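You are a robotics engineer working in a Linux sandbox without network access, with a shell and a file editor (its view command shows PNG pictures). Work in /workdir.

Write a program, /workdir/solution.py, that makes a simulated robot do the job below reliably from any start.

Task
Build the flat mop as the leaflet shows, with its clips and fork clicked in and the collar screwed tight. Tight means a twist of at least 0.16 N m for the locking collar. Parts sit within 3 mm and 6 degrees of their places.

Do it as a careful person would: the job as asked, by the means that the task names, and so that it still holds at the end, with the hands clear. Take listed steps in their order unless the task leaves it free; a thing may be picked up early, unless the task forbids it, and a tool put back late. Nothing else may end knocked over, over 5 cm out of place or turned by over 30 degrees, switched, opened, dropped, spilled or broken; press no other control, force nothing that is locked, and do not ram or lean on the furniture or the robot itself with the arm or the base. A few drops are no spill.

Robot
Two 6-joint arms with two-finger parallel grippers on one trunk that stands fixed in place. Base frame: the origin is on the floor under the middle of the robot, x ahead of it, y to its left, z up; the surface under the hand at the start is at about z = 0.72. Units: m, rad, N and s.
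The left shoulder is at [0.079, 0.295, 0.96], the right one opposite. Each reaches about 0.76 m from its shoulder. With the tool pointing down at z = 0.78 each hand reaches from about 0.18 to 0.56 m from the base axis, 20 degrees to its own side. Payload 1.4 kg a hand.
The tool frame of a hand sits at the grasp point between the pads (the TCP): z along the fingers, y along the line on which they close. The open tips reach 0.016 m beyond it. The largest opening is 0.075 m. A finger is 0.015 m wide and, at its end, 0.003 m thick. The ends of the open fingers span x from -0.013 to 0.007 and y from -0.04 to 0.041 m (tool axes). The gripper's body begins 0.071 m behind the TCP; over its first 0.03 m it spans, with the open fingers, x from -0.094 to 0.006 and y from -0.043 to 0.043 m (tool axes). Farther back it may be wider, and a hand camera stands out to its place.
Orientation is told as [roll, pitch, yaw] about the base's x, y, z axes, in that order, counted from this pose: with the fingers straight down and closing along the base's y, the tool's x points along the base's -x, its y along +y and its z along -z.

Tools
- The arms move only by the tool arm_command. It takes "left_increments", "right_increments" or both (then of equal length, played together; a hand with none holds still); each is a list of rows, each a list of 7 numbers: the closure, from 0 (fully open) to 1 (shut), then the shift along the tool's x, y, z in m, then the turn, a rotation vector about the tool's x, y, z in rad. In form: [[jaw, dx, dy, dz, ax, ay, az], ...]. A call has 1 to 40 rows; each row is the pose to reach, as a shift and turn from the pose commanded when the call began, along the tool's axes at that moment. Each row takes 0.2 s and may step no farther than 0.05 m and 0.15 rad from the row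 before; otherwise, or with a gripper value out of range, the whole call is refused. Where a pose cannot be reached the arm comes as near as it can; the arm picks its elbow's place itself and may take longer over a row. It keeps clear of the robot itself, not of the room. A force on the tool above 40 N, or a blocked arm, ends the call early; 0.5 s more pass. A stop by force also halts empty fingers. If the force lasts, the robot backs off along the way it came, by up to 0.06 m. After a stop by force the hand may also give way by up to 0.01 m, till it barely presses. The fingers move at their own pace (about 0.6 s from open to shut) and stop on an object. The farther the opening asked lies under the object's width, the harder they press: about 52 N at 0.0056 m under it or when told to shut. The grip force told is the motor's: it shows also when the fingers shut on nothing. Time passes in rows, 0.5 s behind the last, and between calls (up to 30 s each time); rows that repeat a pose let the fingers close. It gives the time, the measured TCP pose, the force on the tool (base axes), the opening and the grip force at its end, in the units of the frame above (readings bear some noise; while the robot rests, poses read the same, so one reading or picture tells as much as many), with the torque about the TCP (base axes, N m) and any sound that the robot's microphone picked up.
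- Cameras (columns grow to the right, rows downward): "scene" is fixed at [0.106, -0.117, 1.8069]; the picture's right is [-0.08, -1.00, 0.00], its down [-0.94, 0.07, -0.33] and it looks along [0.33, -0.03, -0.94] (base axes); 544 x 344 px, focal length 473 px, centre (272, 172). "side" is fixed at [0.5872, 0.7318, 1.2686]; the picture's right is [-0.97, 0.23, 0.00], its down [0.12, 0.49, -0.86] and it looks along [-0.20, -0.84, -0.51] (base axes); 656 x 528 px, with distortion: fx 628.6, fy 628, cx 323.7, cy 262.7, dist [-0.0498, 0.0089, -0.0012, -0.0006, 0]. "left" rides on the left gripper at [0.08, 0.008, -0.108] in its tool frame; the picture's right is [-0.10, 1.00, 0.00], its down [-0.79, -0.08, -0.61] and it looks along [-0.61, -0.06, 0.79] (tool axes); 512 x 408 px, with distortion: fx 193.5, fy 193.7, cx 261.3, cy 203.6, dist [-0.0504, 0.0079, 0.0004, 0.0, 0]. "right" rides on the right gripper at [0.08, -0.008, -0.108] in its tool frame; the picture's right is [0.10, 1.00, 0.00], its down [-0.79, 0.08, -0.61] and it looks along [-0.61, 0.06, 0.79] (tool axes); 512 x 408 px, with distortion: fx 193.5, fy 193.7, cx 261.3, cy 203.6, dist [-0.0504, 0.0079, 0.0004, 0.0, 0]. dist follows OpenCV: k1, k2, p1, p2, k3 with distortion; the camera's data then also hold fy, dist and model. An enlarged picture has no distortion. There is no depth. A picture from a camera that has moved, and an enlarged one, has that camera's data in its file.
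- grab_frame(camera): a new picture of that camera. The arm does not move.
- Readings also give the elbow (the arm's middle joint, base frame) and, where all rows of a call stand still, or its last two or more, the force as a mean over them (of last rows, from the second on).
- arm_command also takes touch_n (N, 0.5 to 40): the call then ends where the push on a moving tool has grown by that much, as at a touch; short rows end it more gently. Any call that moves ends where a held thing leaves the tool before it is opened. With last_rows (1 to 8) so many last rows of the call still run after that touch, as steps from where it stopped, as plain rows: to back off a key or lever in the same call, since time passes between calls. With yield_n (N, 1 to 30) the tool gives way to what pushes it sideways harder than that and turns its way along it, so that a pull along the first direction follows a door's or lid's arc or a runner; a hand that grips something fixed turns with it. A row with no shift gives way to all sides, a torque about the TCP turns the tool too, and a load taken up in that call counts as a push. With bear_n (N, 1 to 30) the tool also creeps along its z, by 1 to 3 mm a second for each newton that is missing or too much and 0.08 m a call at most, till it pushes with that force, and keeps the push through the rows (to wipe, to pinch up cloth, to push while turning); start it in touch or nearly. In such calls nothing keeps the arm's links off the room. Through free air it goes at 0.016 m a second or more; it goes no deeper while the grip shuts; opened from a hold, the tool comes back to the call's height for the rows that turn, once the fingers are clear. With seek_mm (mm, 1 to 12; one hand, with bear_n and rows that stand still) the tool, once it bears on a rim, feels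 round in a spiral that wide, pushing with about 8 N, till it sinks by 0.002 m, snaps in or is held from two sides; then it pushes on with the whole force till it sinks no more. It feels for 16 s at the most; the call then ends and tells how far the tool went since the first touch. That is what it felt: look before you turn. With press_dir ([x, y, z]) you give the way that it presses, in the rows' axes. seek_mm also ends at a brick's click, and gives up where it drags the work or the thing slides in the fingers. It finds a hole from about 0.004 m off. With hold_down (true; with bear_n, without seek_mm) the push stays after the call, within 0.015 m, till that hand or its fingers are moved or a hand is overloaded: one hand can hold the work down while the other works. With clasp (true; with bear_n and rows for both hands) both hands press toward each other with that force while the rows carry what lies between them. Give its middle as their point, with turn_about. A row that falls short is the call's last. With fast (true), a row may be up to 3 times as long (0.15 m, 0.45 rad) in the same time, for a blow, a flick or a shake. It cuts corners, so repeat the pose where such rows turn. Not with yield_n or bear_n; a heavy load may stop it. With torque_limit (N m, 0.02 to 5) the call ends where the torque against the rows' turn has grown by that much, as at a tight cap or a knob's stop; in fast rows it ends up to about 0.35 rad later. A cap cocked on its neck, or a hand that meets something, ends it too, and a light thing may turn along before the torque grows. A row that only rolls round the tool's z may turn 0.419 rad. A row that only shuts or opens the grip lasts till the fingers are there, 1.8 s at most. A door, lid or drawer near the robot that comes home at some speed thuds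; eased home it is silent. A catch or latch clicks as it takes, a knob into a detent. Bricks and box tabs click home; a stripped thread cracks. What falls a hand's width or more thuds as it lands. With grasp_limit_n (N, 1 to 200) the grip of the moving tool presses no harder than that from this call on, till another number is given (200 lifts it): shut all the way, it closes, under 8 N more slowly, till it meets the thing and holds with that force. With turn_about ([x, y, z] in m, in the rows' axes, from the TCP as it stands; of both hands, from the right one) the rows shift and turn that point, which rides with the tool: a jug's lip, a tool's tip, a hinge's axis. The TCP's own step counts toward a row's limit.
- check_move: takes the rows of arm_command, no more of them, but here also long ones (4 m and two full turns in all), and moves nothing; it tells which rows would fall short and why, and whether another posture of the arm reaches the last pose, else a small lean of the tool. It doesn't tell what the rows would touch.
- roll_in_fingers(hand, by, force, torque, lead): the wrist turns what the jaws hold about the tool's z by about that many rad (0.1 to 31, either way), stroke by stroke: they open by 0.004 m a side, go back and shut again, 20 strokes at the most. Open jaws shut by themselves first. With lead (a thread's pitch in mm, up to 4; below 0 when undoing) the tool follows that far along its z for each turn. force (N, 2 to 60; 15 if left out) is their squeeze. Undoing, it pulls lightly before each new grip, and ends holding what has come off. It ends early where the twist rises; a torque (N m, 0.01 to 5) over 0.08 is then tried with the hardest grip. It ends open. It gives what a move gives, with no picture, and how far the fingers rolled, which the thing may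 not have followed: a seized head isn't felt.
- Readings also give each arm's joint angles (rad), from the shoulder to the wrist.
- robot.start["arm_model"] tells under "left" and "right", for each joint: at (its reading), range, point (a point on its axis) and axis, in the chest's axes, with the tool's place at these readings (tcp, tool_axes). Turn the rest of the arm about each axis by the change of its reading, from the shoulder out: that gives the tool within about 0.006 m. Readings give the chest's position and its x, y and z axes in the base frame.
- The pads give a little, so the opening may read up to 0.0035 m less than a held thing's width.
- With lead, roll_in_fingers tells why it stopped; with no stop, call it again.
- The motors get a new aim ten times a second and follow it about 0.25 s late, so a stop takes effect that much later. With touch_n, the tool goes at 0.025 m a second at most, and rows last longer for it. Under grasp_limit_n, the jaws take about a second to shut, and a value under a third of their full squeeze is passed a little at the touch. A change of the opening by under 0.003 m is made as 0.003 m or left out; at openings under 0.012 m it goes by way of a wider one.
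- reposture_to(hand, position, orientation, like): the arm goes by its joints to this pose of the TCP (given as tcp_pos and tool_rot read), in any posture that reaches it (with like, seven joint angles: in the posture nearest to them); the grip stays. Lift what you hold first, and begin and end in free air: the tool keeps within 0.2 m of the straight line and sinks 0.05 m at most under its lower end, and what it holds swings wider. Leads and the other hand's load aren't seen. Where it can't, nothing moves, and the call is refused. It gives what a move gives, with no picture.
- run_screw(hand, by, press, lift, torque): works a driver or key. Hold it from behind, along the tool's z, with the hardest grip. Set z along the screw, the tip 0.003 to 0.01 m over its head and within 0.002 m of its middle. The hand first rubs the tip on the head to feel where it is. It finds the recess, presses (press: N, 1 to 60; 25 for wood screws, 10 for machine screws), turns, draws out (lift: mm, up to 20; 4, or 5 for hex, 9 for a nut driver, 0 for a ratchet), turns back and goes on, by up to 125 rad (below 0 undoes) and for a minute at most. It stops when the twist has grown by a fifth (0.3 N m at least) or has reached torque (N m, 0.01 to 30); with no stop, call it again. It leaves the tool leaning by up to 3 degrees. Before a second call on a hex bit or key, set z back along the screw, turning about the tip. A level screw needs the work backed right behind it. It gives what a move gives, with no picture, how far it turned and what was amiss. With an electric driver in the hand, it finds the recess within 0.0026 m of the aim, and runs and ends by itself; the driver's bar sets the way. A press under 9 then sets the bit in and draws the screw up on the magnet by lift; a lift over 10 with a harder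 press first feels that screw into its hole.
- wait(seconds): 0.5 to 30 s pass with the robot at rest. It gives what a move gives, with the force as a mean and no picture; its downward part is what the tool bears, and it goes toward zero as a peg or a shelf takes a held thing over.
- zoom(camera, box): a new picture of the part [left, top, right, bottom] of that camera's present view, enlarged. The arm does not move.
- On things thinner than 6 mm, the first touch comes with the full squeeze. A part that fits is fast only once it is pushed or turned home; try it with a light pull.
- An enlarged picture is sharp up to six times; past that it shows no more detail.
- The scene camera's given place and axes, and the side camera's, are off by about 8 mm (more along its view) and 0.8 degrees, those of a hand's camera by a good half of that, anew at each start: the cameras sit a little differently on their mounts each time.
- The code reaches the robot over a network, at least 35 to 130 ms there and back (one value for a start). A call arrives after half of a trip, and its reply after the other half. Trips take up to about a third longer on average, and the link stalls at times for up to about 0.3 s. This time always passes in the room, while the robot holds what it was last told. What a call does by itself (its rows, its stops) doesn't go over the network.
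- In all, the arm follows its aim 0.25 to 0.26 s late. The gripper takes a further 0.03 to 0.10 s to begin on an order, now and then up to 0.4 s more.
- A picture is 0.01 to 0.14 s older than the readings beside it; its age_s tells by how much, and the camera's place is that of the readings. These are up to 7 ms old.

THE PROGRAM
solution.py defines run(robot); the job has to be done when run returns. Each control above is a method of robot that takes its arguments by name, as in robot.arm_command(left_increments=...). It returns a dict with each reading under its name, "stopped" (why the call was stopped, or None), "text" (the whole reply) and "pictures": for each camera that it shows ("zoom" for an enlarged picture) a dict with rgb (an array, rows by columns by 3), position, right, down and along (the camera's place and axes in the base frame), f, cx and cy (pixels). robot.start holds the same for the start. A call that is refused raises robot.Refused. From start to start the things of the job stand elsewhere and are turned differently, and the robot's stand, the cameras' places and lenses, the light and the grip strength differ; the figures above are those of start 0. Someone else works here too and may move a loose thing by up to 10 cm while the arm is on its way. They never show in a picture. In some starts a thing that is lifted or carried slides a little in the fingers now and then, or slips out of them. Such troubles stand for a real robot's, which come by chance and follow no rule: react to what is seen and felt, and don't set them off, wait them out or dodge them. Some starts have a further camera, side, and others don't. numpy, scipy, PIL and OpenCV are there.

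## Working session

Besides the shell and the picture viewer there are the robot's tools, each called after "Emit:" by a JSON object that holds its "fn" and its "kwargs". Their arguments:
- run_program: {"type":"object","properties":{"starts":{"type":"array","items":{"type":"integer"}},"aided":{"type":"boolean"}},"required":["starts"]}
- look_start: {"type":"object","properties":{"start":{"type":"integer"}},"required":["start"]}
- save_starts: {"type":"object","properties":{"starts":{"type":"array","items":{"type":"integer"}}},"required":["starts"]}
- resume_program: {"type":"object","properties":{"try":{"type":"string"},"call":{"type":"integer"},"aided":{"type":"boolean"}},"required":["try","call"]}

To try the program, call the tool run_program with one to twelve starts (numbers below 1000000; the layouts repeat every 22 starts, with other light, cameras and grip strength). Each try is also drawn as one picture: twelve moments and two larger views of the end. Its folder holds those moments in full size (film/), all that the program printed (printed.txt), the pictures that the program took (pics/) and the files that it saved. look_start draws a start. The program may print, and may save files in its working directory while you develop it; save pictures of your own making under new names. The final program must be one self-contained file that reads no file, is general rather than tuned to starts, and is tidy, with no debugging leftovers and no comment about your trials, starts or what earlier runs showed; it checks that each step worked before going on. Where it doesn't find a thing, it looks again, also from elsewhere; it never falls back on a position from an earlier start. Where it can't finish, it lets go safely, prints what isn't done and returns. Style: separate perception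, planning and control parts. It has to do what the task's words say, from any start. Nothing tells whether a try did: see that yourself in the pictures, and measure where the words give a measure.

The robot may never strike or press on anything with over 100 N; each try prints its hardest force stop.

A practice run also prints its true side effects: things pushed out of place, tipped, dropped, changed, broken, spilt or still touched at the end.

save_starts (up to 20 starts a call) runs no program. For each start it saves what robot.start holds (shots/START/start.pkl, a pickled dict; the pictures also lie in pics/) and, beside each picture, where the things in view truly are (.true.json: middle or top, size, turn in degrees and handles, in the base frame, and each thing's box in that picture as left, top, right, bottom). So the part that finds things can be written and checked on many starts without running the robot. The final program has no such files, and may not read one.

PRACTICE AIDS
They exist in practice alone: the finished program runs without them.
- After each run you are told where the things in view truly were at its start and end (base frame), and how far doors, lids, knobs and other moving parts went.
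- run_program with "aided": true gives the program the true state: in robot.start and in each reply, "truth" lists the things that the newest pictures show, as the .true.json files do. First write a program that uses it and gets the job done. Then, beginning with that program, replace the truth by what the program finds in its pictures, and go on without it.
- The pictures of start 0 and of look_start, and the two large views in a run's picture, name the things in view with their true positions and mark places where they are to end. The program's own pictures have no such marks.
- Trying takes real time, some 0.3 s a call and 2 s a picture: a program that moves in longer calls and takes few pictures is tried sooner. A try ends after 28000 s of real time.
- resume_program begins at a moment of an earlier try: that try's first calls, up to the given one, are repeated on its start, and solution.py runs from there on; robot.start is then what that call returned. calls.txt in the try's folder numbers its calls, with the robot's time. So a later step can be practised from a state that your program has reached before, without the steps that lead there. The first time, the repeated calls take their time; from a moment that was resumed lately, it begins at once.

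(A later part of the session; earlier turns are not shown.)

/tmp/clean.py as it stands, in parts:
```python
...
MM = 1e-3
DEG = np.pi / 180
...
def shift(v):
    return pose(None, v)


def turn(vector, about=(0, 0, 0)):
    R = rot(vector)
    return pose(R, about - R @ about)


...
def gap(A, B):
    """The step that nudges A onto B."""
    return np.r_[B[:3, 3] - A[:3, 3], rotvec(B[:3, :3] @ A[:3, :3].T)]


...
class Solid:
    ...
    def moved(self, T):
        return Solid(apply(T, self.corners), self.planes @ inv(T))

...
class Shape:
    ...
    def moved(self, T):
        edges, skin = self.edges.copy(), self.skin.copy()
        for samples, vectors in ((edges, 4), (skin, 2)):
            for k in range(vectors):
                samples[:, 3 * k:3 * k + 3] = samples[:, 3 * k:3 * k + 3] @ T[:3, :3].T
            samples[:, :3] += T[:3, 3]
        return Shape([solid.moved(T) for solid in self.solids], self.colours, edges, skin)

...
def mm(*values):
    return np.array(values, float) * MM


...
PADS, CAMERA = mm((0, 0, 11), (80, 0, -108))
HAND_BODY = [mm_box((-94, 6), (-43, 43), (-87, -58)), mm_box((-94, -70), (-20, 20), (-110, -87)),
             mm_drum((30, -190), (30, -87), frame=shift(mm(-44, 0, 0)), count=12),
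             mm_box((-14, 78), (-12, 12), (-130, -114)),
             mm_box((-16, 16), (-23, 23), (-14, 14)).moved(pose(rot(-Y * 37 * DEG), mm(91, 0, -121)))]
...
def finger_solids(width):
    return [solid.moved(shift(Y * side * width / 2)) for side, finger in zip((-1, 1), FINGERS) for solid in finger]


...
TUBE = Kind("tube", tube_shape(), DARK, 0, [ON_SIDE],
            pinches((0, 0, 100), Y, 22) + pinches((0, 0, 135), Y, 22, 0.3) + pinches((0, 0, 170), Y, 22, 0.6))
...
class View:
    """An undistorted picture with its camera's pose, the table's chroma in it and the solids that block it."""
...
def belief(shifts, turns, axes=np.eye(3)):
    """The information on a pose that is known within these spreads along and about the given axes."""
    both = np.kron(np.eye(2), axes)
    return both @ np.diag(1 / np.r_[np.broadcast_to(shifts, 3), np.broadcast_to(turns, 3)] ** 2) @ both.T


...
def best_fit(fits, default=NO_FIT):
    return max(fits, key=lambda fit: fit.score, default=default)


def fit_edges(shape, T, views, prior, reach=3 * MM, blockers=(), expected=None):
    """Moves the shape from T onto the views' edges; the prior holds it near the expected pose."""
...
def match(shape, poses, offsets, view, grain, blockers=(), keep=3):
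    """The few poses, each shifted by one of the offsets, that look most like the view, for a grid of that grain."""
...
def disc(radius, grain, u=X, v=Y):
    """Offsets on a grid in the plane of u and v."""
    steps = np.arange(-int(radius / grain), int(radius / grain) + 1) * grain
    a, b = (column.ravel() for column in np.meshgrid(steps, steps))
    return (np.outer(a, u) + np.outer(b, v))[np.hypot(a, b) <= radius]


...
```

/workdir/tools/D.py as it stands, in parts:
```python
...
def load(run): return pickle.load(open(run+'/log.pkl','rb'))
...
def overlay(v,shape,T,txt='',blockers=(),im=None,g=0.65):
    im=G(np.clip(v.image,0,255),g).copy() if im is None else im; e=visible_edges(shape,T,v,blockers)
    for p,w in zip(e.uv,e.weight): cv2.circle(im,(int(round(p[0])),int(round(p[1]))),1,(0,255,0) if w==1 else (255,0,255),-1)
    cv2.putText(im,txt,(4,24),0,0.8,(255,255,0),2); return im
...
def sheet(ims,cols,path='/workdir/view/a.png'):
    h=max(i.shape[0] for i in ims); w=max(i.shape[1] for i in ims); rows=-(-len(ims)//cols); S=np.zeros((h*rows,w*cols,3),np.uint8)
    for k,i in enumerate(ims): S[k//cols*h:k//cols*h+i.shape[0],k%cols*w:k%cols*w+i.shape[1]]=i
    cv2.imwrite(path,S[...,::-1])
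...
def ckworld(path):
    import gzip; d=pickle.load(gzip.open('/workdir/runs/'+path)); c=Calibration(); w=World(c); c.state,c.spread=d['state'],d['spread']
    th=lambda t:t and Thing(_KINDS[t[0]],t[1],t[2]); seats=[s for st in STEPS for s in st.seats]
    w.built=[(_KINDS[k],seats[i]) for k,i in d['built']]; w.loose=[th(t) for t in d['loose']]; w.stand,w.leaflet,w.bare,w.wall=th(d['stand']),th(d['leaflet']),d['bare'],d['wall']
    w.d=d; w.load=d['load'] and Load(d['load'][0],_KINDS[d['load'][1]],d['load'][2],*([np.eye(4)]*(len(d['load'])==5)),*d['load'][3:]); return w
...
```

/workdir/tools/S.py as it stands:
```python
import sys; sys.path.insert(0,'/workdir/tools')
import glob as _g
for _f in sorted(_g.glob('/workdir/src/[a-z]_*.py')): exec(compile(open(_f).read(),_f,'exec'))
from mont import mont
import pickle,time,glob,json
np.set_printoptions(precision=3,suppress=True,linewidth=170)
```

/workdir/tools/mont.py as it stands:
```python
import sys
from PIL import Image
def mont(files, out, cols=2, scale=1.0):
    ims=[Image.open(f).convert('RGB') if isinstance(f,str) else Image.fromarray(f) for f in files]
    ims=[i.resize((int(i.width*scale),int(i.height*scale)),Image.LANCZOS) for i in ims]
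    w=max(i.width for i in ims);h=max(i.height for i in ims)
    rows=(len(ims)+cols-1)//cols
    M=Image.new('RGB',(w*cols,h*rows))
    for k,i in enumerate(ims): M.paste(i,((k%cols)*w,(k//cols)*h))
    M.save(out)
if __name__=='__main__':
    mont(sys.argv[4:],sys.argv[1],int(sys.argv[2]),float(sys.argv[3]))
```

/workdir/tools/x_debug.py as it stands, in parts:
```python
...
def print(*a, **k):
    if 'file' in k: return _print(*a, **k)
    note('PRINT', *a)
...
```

View /workdir/view/a.png

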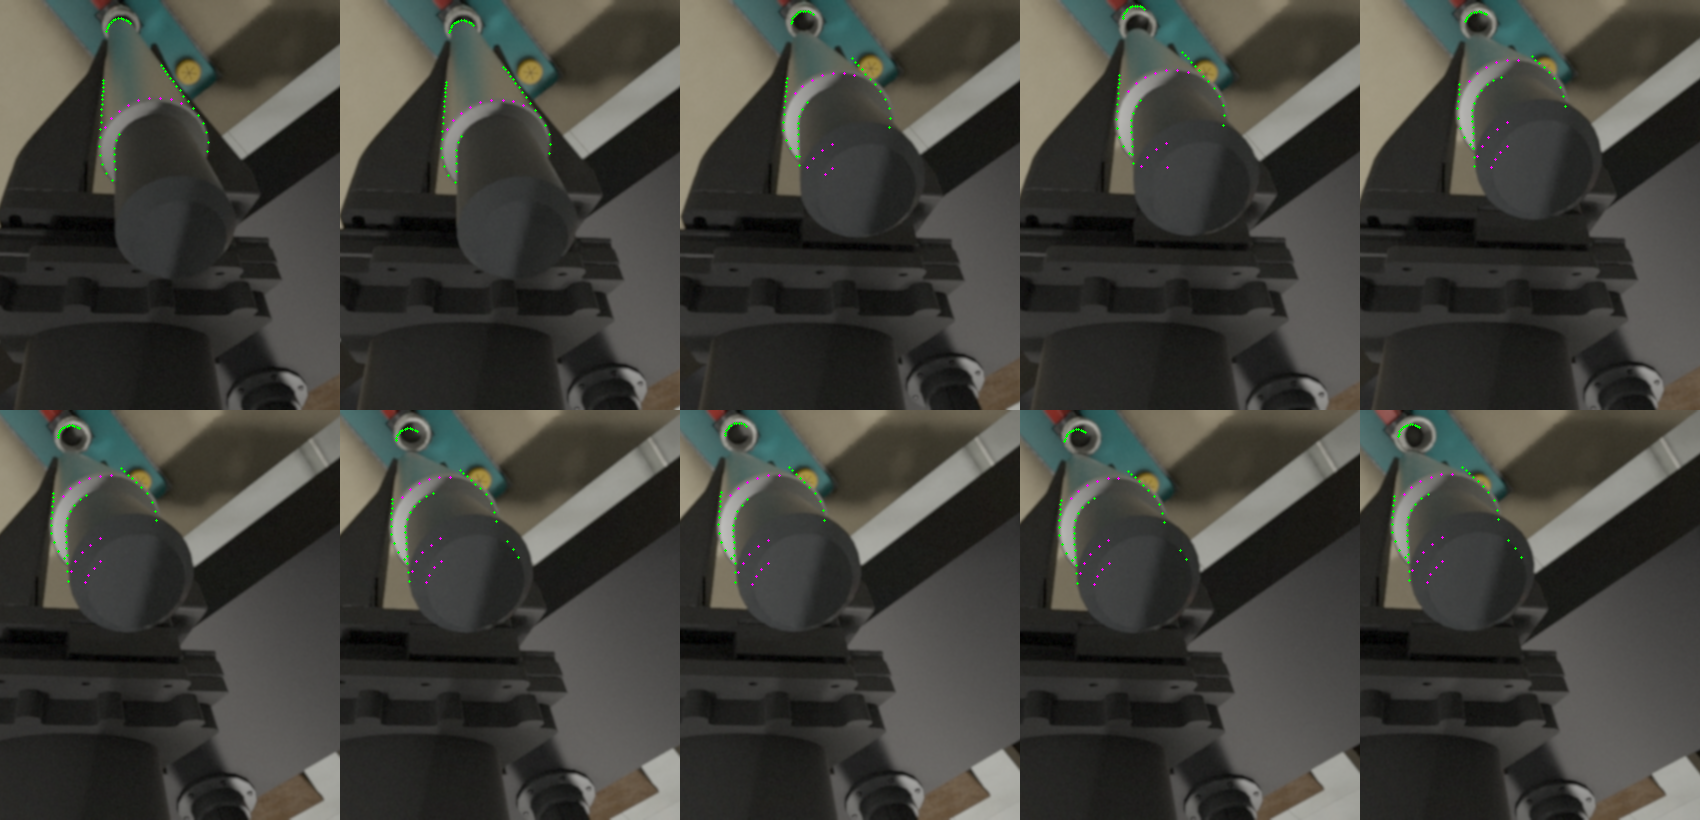

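```bash
cd /workdir && cat > /tmp/t4.py <<'E'
from D import *
import S
w=ckworld('068_start21/ck_377.pkl'); d=w.d; load=w.load
def mk(n):
    f=f'/workdir/runs/067_start21/pics/{n}_zoom'; j=json.load(open(f+'.json')); rgb=cv2.imread(f+'.png')[...,::-1].copy()
    v=View(rgb,d['mounts']['right'],j['f'],(j['cx']-.5,j['cy']-.5),d['chromas']['right'],finger_solids(0.0208)+HAND_BODY[:1]); v.rgb=rgb; return v,j
pads,held=shift(PADS),shift(-PADS)@load.gripped
shape=TUBE.shape.moved(held)
prior=belief(mm(3,0.5,3),np.array([0.7,2,0.7])*DEG)
ims=[]
for n in (428,444,467,473,507,581,673):
    v,j=mk(n); row=[]; fits=[]
    for a in range(-6,25,3):
        st=match(shape,[pads@turn(Y*a*DEG)],disc(0.014,2*MM,X,Z),v,2*MM)
        f=best_fit(fit_edges(shape,T,[v],prior,3*MM) for T in st); g=gap(pads,f.pose); fits.append(f)
        row.append('%d:%.2f/n%d(%.0f %.0f %.1f)'%(a,f.score,f.count,g[0]*1e3,g[2]*1e3,g[4]/DEG))
    t=time.time(); st=match(shape,[pads@turn(Y*a*DEG) for a in range(-42,43,3)],disc(0.014,2*MM,X,Z),v,2*MM)
    print(n,' '.join(row)); print('   all',[(gap(pads,T)[[0,2,4]]*(1e3,1e3,1/DEG)).round() for T in st],time.time()-t)
    ims.append(overlay(v,shape,best_fit(fits).pose,str(n))[:,60:400])
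sheet(ims,4)
E
tools/py /tmp/t4.py
```

```text
428 -6:0.53/n45(-9 -0 -4.9) -3:0.87/n62(-4 4 -0.1) 0:0.88/n62(-4 4 -0.1) 3:0.87/n63(-3 5 1.0) 6:0.81/n61(3 8 5.4) 9:0.64/n66(6 4 7.6) 12:0.65/n72(8 2 9.8) 15:0.46/n86(8 9 15.6) 18:0.18/n42(-12 6 18.3) 21:0.18/n47(-14 -0 21.2) 24:0.14/n41(-10 0 23.9)
   all [array([-2.,  2.,  0.]), array([-10.,   0.,  24.]), array([-2., -8., -6.])] 0.07305026054382324
444 -6:0.60/n48(-5 -1 -3.4) -3:0.86/n60(-3 4 -0.0) 0:0.85/n64(-2 5 1.4) 3:0.79/n68(2 6 3.7) 6:0.82/n68(3 7 4.3) 9:0.68/n63(6 4 6.9) 12:0.56/n68(12 5 10.9) 15:0.50/n78(11 4 13.2) 18:0.48/n85(9 8 17.3) 21:0.34/n57(-14 2 19.9) 24:0.33/n52(-16 1 22.0)
   all [array([2., 4., 3.]), array([ 4., -2.,  3.]), array([ 4., 10.,  6.])] 0.07310199737548828
467 -6:0.75/n48(-4 4 -3.9) -3:0.76/n49(-4 4 -3.9) 0:0.70/n57(2 9 1.1) 3:0.59/n72(8 -4 2.6) 6:0.54/n91(9 -6 5.4) 9:0.58/n65(6 6 7.7) 12:0.50/n81(6 7 12.1) 15:0.53/n58(-12 7 14.4) 18:0.52/n51(-13 7 16.3) 21:0.35/n47(-12 5 19.9) 24:0.28/n47(-14 6 22.3)
   all [array([ 8., -4.,  3.]), array([-8.,  4., -6.]), array([-10.,   6.,  24.])] 0.07680034637451172
473 -6:0.71/n50(-5 5 -4.0) -3:0.71/n51(-5 5 -3.9) 0:0.75/n59(-0 8 -0.4) 3:0.49/n60(4 4 2.1) 6:0.45/n59(4 7 5.1) 9:0.53/n69(5 7 8.9) 12:0.51/n81(6 7 12.3) 15:0.49/n83(9 7 14.0) 18:0.44/n85(9 6 18.1) 21:0.30/n46(-13 5 20.6) 24:0.29/n47(-14 5 23.1)
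   all [array([-8.,  4., -6.]), array([ 6., -6.,  0.]), array([2., 4., 0.])] 0.07528424263000488
507 -6:0.71/n62(-4 4 -5.3) -3:0.50/n66(1 6 -2.3) 0:0.58/n68(7 -2 0.3) 3:0.47/n95(12 -6 3.0) 6:0.46/n76(10 -4 4.1) 9:0.51/n67(6 7 8.7) 12:0.42/n74(2 6 9.9) 15:0.51/n60(-12 6 14.0) 18:0.47/n49(-9 8 17.4) 21:0.47/n54(-10 -1 19.8) 24:0.44/n33(-13 7 23.1)
   all [array([-4.,  2., -6.]), array([10., -8.,  0.]), array([ 6., -2.,  0.])] 0.0786905288696289
581 -6:0.56/n66(-3 4 -5.2) -3:0.45/n55(-7 -5 -2.5) 0:0.49/n89(8 -6 0.1) 3:0.59/n70(11 -2 3.1) 6:0.49/n85(11 -4 4.7) 9:0.40/n93(13 -4 8.9) 12:0.43/n103(9 -2 12.3) 15:0.42/n82(-2 9 15.6) 18:0.32/n74(-3 6 17.4) 21:0.44/n49(-6 11 20.5) 24:0.38/n37(-10 8 24.2)
   all [array([-10.,   8.,  24.]), array([-2., 12., 24.]), array([-4.,  6., 24.])] 0.07443857192993164
673 -6:0.58/n72(-3 4 -5.3) -3:0.43/n60(-1 -7 -2.7) 0:0.50/n92(11 -5 1.2) 3:0.60/n79(12 -3 2.9) 6:0.51/n68(6 3 5.0) 9:0.39/n67(10 5 9.1) 12:0.42/n86(2 6 10.8) 15:0.35/n112(1 2 15.3) 18:0.32/n59(-4 10 18.2) 21:0.35/n50(-3 13 20.7) 24:0.32/n37(-8 6 24.0)
   all [array([-4., 12., 24.]), array([-8.,  6., 24.]), array([ 4., 12., 30.])] 0.08166909217834473
```

View /workdir/view/a.png

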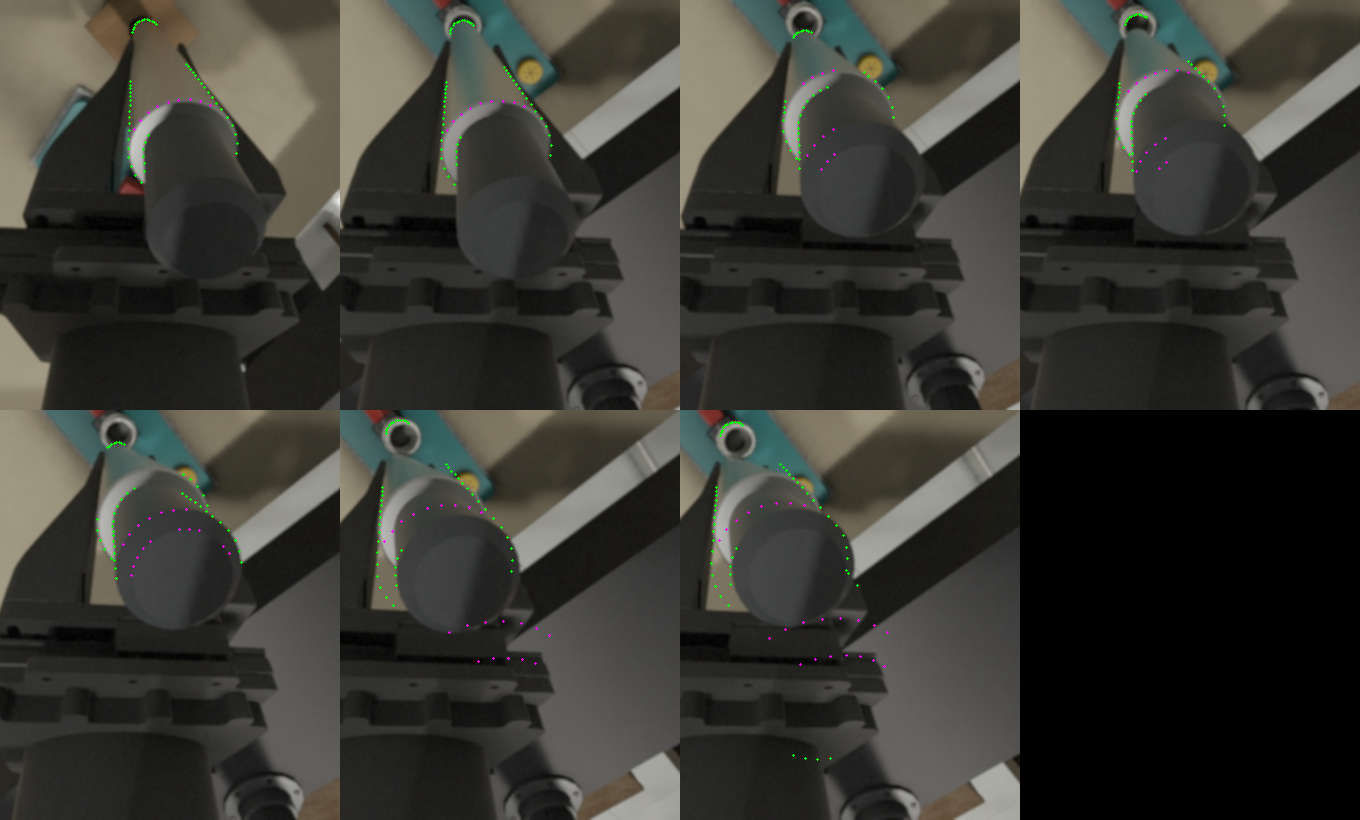

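```bash
cd /workdir && cp final_067.py solution.py && wc -l src/* solution.py && cat src/j_fitter.py
```

```text
   196 src/a_geometry.py
    57 src/b_kinematics.py
   310 src/c_models.py
   298 src/d_perception.py
    70 src/e_calibration.py
   175 src/e_search.py
   284 src/e_vision.py
   151 src/f_planning.py
   253 src/g_transfer.py
   172 src/h_control.py
   269 src/i_worker.py
   374 src/j_fitter.py
   100 src/k_screw.py
   144 src/l_main.py
  2850 solution.py
  5703 total
# =============================================================================
# Control: fitting the parts
# =============================================================================

SNAPPING = CLIP, FORK
HOPS = [mm((0, 0), (1.4, 0), (-1.4, 0)), mm((0, 0), (2.8, 0), (-2.8, 0), (0, 1.3), (0, -1.3)),
        mm((1.4, 1.3), (-1.4, -1.3), (1.4, -1.3), (-1.4, 1.3))]
PIN_HOPS = [[hop] for hop in mm((0, 0), (1.7, 0), (-1.7, 0), (0, 1.2), (0, -1.2), (3.2, 0), (-3.2, 0), (0, 0))]
PIN_LEANS = [axis * 2.3 * DEG for axis in (0 * Z, Z, -Z, -Y, Y)]
STRIDE, PIN_WEIGHT = 4 * MM, 2.0
COLLAR_HOPS = [mm((0, 0))] * 3


@dataclass
class Fitting:
    """A part that has been let go in its seat, and whether it has been found to be home."""
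    step: Step
    seat: np.ndarray
    secured: bool = False


class Fitter(Worker):
    """Puts parts into their seats."""

    def __init__(self, robot):
        super().__init__(robot)
        self.last = None

    def lacking(self, step, seat):
        """How far the held part still has to go to a seat's pose, by the arm's readings."""
        return (seat - self.arms[self.load.hand].tool @ self.load.pose)[:3, 3] @ seat[:3, :3] @ step.way

    def advance(self, step, seat, depth, pace=0.003):
        """Moves the held part along its way till it should have entered that deep; gives how deep it has."""
        arm, way = self.arms[self.load.hand], seat[:3, :3] @ step.way
        arm.slide(shift((self.lacking(step, seat) - step.depth + depth) * way) @ arm.tool, pace)
        return step.depth - self.lacking(step, seat)

    def line_up(self, step, visit, tolerance=0.55 * MM):
        """Brings the held part by sight to just before its seat; gives the seat's pose and the approach."""
        arm, before = self.arms[visit.hand], shift(-(step.depth + HOVER) * step.way)
        seat = step.kind.twin_near(self.world.plate @ visit.station.seat, visit.pose)
        tip = step.way * (step.kind.hull.corners @ step.way).max()
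        way = seat[:3, :3] @ step.way
        target = shift(-6 * MM * way) @ seat @ before @ inv(self.load.pose)
        self.go(arm.hand, shift(-0.008 * way) @ target)
        approach, planned = Approach(arm, target, way), self.load
        for attempt in range(5):
            approach.settle(target, 0.45 * MM if attempt else np.inf, apply(self.load.pose, tip))
            close_up = self.check_load(also=[apply(seat @ before, tip) + 0.012 * way])
            plate = sight_plate(self.cameras, self.world, arm.hand, 0 if attempt else 0.01, [close_up], self.load)
            part = arm.tool @ self.load.pose
            seat = step.kind.twin_near(plate @ visit.station.seat, part)
            target = seat @ before @ inv(self.load.pose)
            miss = apply(inv(seat @ before) @ part, tip) - tip
            aside, lean = np.linalg.norm(np.cross(miss, step.way)), np.linalg.norm(gap(part, seat)[3:])
            note("line", attempt, miss * 1000, gap(part, seat)[3:] / DEG)
            home = step.kind.twin_near(self.world.plate @ visit.station.seat, part) @ inv(self.load.pose)
            self.check_room(planned, home)
            if aside < tolerance * (1 + attempt / 4) and lean < 1.5 * DEG and abs(miss @ step.way) < 2 * MM:
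                break
        return seat, approach

    def line_up_collar(self, step, visit):
        """Brings the collar over the tube, whose top it would hide from there and is so seen from beside it."""
        arm, before = self.arms[visit.hand], shift((step.depth + HOVER) * Z)
        top = apply(self.world.plate @ TUBE_SEAT, TUBE_LENGTH * Z)
        look = beside(self.space(arm.hand), visit.pose @ before @ inv(self.load.pose), self.load, top)
        self.go(arm.hand, shift(0.01 * Z) @ look)
        approach, planned = Approach(arm, look, -Z), self.load
        approach.settle(look)
        view = self.check_load(also=[top - 0.04 * Z, *around(top, 0.015)])
        plate = self.world.plate
        with suppress(Trouble):
            plate = sight_plate(self.cameras, self.world, arm.hand, 0.01, (), self.load)
        view.camera = self.cameras.pose(arm.hand)
        tube = sight_tube(view, plate @ TUBE_SEAT, Thing(COLLAR, arm.tool @ self.load.pose).solids)
        seat = COLLAR.twin_near(tube @ inv(TUBE_SEAT) @ COLLAR_SEAT, visit.pose)
        target = seat @ before @ inv(self.load.pose)
        self.check_room(planned, seat @ inv(self.load.pose))
        arm.slide(shift(0.008 * Z) @ target)
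        approach.settle(target, 0.5 * MM)
        return seat, approach

    def probe(self, step, seat, depth=12 * MM):
        """Tries the held part in the opening that it stands before; gives the seat's pose if it goes in that deep."""
        arm, entered = self.arms[self.load.hand], self.advance(step, seat, depth)
        note("IN", step.kind.name, "entered", entered * 1000, "of", depth * 1000, arm.push)
        if entered < depth - 5 * MM:
            arm.exert(4 * seat[:3, :3] @ step.way, apply(arm.tool, PADS))
            entered = step.depth - self.lacking(step, seat)
            note("  nudged", entered * 1000, arm.push)
        return seat if entered > depth - 6.5 * MM else None

    def centre_collar(self, seat, tolerance):
        """Moves the collar aside till the tube's knob, seen through it, is in its middle."""
        arm, height = self.arms[self.load.hand], apply(seat @ inv(COLLAR_SEAT) @ TUBE_SEAT, TUBE_LENGTH * Z)[2]
        for _ in range(4):
            view = self.check_load()
            lip = apply(arm.tool @ self.load.pose, COLLAR_LIP * Z)
            knob = sight_knob(view, np.r_[lip[:2], height])
            note("  knob", None if knob is None else (knob - lip) * 1000)
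            if knob is None or np.linalg.norm((knob - lip)[:2]) < tolerance:
                return
            arm.slide(shift((knob - lip) * (1, 1, 0)) @ arm.tool)

    def probe_collar(self, step, seat):
        """Lowers the collar over the knob and then over the tube's shoulder, on which its lip may land."""
        for depth in mm(14, 28):
            if self.probe(step, seat, depth) is None:
                return None
            self.centre_collar(seat, 1.2 * MM)
        for _ in range(4):
            self.advance(step, seat, 37 * MM)
            self.centre_collar(seat, 0.6 * MM)
            if self.probe(step, seat, 53 * MM) is not None:
                return seat
            self.arms[self.load.hand].relax()
        return None

    def feed(self, arm, plate, home, way, weight=0.0):
        """Moves the tool along a way to a pose, both in the plate's frame; gives the plate's pose and the way left.

        The tool bears down with a weight, and its push grows while it lags. The light plate gives way to a little
        more, so each stride is checked by sight. In the first one, the joints' play looks like such a slide.
        """
        force, plates, lefts = weight / 2, [plate], [np.inf, (home - inv(plate) @ arm.tool)[:3, 3] @ way]
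        while lefts[-1] > 0 and force < 3 + weight and np.linalg.norm(gap(plates[0], plate)[:3]) < 0.012:
            ahead, before = plate[:3, :3] @ way, arm.tool
            arm.exert(force * ahead - weight * Z, apply(before, PADS), plate @ shift((STRIDE - lefts[-1]) * way) @ home)
            self.world.calibration.loosen_plate(3 * MM)
            with suppress(Trouble):
                plate = sight_plate(self.cameras, self.world, arm.hand, 0.012, (), self.load)
            plates.append(plate)
            lefts.append((home - inv(plate) @ arm.tool)[:3, 3] @ way)
            note("FEED", force, "left", lefts[-1] * 1000, "slid", gap(plates[0], plate)[:3] @ ahead * 1000, arm.push @ plate[:3, :3], gap(home, inv(plate) @ arm.tool)[[1, 2, 4, 5]] * (1000, 1000, 1 / DEG, 1 / DEG))
            force = max(force + 1 - gap(before, arm.tool)[:3] @ ahead / STRIDE, 0)
            dragged = len(plates) > 3 and gap(plates[-3], plate)[:3] @ ahead > 0.7 * STRIDE
            if lefts[-3] - lefts[-1] < STRIDE / 2 and (dragged or force > 2 * weight or lefts[-1] < STRIDE):
                break
        return plate, lefts[-1]

    def probe_pin(self, step, seat):
        """Feeds the pin through the holes, leaning it anew where it misses the far one or sticks, or else out again.

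        Gives the seat if it stays in. Once past the first rim it bears down: if it lifts the plate, it takes it along.
        """
        arm = self.arms[self.load.hand]
        on_plate = min(step.seats, key=lambda T: np.linalg.norm(gap(self.world.plate @ T, seat)))
        way, home = on_plate[:3, :3] @ step.way, shift(self.lacking(step, seat) * step.way) @ inv(seat) @ arm.tool
        outside = shift(-(step.depth + HOVER) * way) @ on_plate @ home
        plate, left = self.feed(arm, seat @ inv(on_plate), shift((HOVER + 5 * MM) * way) @ outside, way)
        if left > 3 * MM:
            return None
        for lean in PIN_LEANS:
            leaning = on_plate @ turn(lean)
            plate, left = self.feed(arm, plate, leaning @ home, leaning[:3, :3] @ step.way, PIN_WEIGHT)
            if left < 4 * MM:
                return plate @ on_plate
            arm.relax()
            note("lean after", lean / DEG)
            leaving = left > 15 * MM or lean is PIN_LEANS[-1]
            back = outside if leaving else shift(-(left + 6 * MM) * way) @ on_plate @ home
            plate, left = self.feed(arm, plate, back, -way, PIN_WEIGHT)
            if leaving and left < HOVER + 3 * MM:
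                return None
        return plate @ on_plate

    def enter(self, step, visit):
        """Feels for the opening: a part that lands on the rim is lifted and tried a little aside. Gives the seat."""
        arm = self.arms[visit.hand]
        probe = {PIN: self.probe_pin, COLLAR: self.probe_collar}.get(step.kind, self.probe)
        for hops in {PIN: PIN_HOPS, COLLAR: COLLAR_HOPS}.get(step.kind, HOPS):
            seat, approach = (self.line_up_collar if step.kind is COLLAR else self.line_up)(step, visit)
            start = arm.tool
            across = start[:3, 1] * np.copysign(1, start[:3, 1] @ seat[:3, 1])
            sideways = np.c_[unit(np.cross(across, approach.way)), across]
            for hop in hops:
                if hop.any():
                    note("hop", hop * 1000)
                    approach.settle(shift(sideways @ hop) @ start, 0.5 * MM)
                with arm.way_back():
                    entered = probe(step, seat)
                if entered is not None:
                    return entered
                arm.relax()
                arm.slide(shift(-0.004 * approach.way) @ start, 0.004)
            self.world.calibration.loosen_plate(2 * MM)
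        raise Trouble(f"the {step.kind.name} does not go in")

    def lower_socket(self, step, seat):
        """Lowers the socket to the fork's floor, past the low walls on which it may land."""
        arm = self.arms[self.load.hand]
        start, lacks = arm.tool, []
        for aside in mm(0, 2.5, -2.5, 4.5, -4.5, 0):
            if lacks:
                arm.slide(shift(aside * seat[:3, 1]) @ start, 0.003)
            self.advance(step, seat, step.depth + 2 * MM)
            arm.exert(-5 * Z, apply(arm.tool, PADS))
            lacks.append(self.lacking(step, seat))
            note("LACK", aside * 1000, lacks[-1] * 1000, arm.push)
            arm.relax()
            if lacks[-1] < max(2.3 * MM, lacks[0] - 3.5 * MM):
                break

    def bear(self, arm, point, forces):
        """Presses down harder and harder till there is a click."""
        for force in forces:
            if self.link.latched or not arm.exert(-force * Z, apply(arm.tool, point)):
                break
            note("PRESS", force, apply(arm.tool, point) * 1000, arm.push, self.link.latched)
        arm.relax()

    def press(self, step, seat, short=0.0):
        """Pushes on a part that lies that far short of its seat, with the fingertips or by a pinch; gives the hand."""
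        visit = plan_press(self.world, step, seat)
        arm, on_plate = self.arms[visit.hand], inv(self.world.plate) @ visit.tool
        way = visit.pose[:3, :3] @ step.way
        self.park(other_hand(arm.hand))
        arm.open_to(visit.grasp.width)
        self.go(arm.hand, shift(0.025 * Z - (short + 0.015) * way) @ visit.tool)
        approach = Approach(arm, visit.tool, way)
        approach.settle(shift(0.012 * Z - (short + 0.013) * way) @ visit.tool)
        plate = sight_plate(self.cameras, self.world, arm.hand, 0.01)
        approach.settle(shift(-(short + 0.012) * way) @ plate @ on_plate, 1 * MM)
        with arm.way_back(visit.grasp.width):
            if step is LEVELLING:
                arm.slide(shift(2 * MM * way) @ plate @ on_plate, 0.002)
                arm.exert(2 * way, apply(arm.tool, FINGER_REACH * Z))
                arm.relax()
            elif step.kind is PIN:
                self.feed(arm, plate, shift(2 * MM * way @ plate[:3, :3]) @ on_plate, way @ plate[:3, :3])
                arm.relax()
            else:
                arm.slide(shift(4 * MM * way) @ plate @ on_plate, 0.003)
                arm.open_to(0 if step.kind is SOCKET else visit.grasp.width)
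                self.bear(arm, FINGER_REACH * Z, (8, 16, 22, 28, 34))
                arm.open_to(visit.grasp.width)
        arm.slide(shift(-0.025 * way) @ arm.tool, 0.008)
        return arm.hand

    def push_in(self, step, seat):
        """Takes the held part from the opening to the end of its way."""
        arm, way = self.arms[self.load.hand], seat[:3, :3] @ step.way
        if step.kind is SOCKET:
            return self.lower_socket(step, seat)
        if step.kind is not PIN and self.lacking(step, seat) > 2 * MM:
            self.advance(step, seat, *((step.depth - 0.02, 0.005) if step.kind is COLLAR else (step.depth + 2 * MM,)))
        note("LACK", self.lacking(step, seat) * 1000, arm.push)
        if step.kind in SNAPPING:
            return self.bear(arm, PADS, (9, 14, 18, 22))
        arm.exert((2 if step.kind is PIN else 5) * way, apply(arm.tool, PADS))
        note("LACK", self.lacking(step, seat) * 1000, arm.push, self.link.latched)
        arm.relax()

    def insert(self, step, visit):
        """Takes the held part to its seat, pushes it in and lets it go."""
        arm = self.arms[visit.hand]
        if step.kind in SNAPPING:
            self.link.latched = False
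        seat = self.enter(step, visit)
        try:
            self.push_in(step, seat)
        except Trouble as trouble:
            print(f"While the {step.kind.name} went in, {trouble}.")
            arm.relax()
        self.world.built.append((step.kind, visit.station.seat))
        self.last = Fitting(step, visit.station.seat)
        self.let_go()

    def inspect(self, step, seat, hand=None, looks=3):
        """A fitted part's pose in its seat's frame, as a hand sees it from where it is or from elsewhere; or None."""
        world = self.world
        middle = apply(world.plate @ seat, step.kind.middle)
        across = (world.plate @ seat)[:3, :3] @ step.way * (step.kind is PIN)
        for left in reversed(range(looks)):
            if not hand or abs(unit(middle - self.cameras.pose(hand)[:3, 3]) @ across) > ACROSS:
                hand = self.look_at(middle, (0.16, 0.2, 0.25, 0.3, 0.36, 0.45), across=across)
            world.calibration.loosen_plate(3 * MM)
            try:
                plate = sight_plate(self.cameras, world, hand, 0.02)
            except Trouble:
                if not left:
                    raise
                hand = None
                continue
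            view = self.cameras.look(hand, around(apply(plate @ seat, step.kind.hull.corners), 0.012))
            others = [Thing(kind, plate @ at) for kind, at in [(PLATE, np.eye(4))] + world.built if at is not seat]
            blockers = [solid for thing in others + world.loose + [world.stand] for solid in thing.solids]
            fit = sight_seated(view, step, plate @ seat, blockers)
            _seated(view, step, plate @ seat, fit, blockers)
            if fit.score > 0.35:
                return inv(plate @ seat) @ fit.pose
            hand = None
        return None

    def secure(self, hand=None):
        """Sees to it that the part fitted last is home. One that can't be got there counts as loose again."""
        fitting = self.last
        step, seat = fitting.step, fitting.seat
        for attempt in range(4):
            clicked = step.kind in SNAPPING and self.link.latched
            off = self.inspect(step, seat, hand, 1 if clicked else 3)
            short = np.inf if off is None else -off[:3, 3] @ step.way
            needs_push = 1.8 * MM < short < 12 * MM if step.kind is PIN else step.kind in SNAPPING and not clicked
            if off is None or attempt == 3 or not needs_push:
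                break
            hand = self.press(step, seat, max(short, 0))
        no_socket = step.kind is PIN and self.inspect(STEP_OF[SOCKET], SOCKET_SEAT, hand) is None
        fitting.secured = not no_socket and (clicked or short < step.slack)
        if fitting.secured:
            print(f"The {step.kind.name} has clicked in." if clicked else f"The {step.kind.name} is on.")
            return self.refasten() if step.kind in (SOCKET, PIN, TUBE) else None
        self.unfit(step, off)
        if step.kind is PIN and off is not None:
            self.draw_pin(fitting)
        if no_socket:
            self.unfit(STEP_OF[SOCKET], None)
            raise Trouble("the socket has fallen out of the fork")
        if off is None or step.kind is PIN:
            raise Trouble(f"the {step.kind.name} is not in its seat")

    def draw_pin(self, fitting):
        """Grips a pin that has not gone home, levels it and draws it out. If that fails, it counts as fitted again."""
        world, step, seat, pin = self.world, fitting.step, fitting.seat, self.world.loose[-1]
        try:
            if not any(self.grip(plan_pick(world, step, pin), pin) for _ in range(2)):
                raise Trouble("the pin does not stay where it is")
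            arm = self.arms[self.load.hand]
            plate = sight_plate(self.cameras, world, arm.hand, 0.012, [self.check_load()], self.load)
            off = inv(plate @ seat) @ arm.tool @ self.load.pose
            level = turn(X * rotvec(off[:3, :3])) @ inv(self.load.pose)
            arm.slide(plate @ seat @ shift(X * off[:3, 3]) @ level, 0.002)
            outside = seat @ shift(-(step.depth + 0.01) * X) @ level
            _, left = self.feed(arm, plate, outside, -seat[:3, 0], PIN_WEIGHT)
            arm.relax()
            if left > 7 * MM:
                raise Trouble("the pin sticks in the fork")
        except Trouble:
            world.built.append((PIN, seat))
            self.last = fitting
            if self.load:
                self.let_go()
            raise

    def dress_pin(self):
        """Pushes the pin home if it has crept out, and presses on its head till that turns no further."""
        step, hand, before = STEP_OF[PIN], None, np.inf
        seat = next(at for kind, at in self.world.built if kind is PIN)
        for attempt in range(8):
            off = self.inspect(step, seat, hand)
            if off is None:
                raise Trouble("the pin is not in its seat")
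            short, roll = -off[0, 3], wrap(rotvec(off[:3, :3])[0], np.pi / 2)
            if short > 1.3 * MM:
                hand, before = self.press(step, seat, short), np.inf
            elif abs(roll) > 8 * DEG or abs(roll - before) > (1 + attempt) * 1.1 * DEG:
                hand, before = self.press(LEVELLING, seat, 3 * MM), roll
            else:
                return
        raise Trouble("the pin does not stay square in its seat")

    def unfit(self, step, off):
        """Counts the part fitted last as loose again; off is its pose in its seat's frame, if that is known."""
        self.last, T = None, self.world.plate @ self.world.built.pop()[1]
        if off is not None:
            out = -(step.depth + off[:3, 3] @ step.way + 0.01) * (T @ off)[:3, :3] @ step.way
            self.world.loose.append(Thing(step.kind, T @ off, out=out))

    def refasten(self):
        """If the fork has been heard to come loose, presses it back in through the socket."""
        for _ in range(2):
            if not self.link.latched:
                self.press(STEP_OF[SOCKET], SOCKET_SEAT)
```

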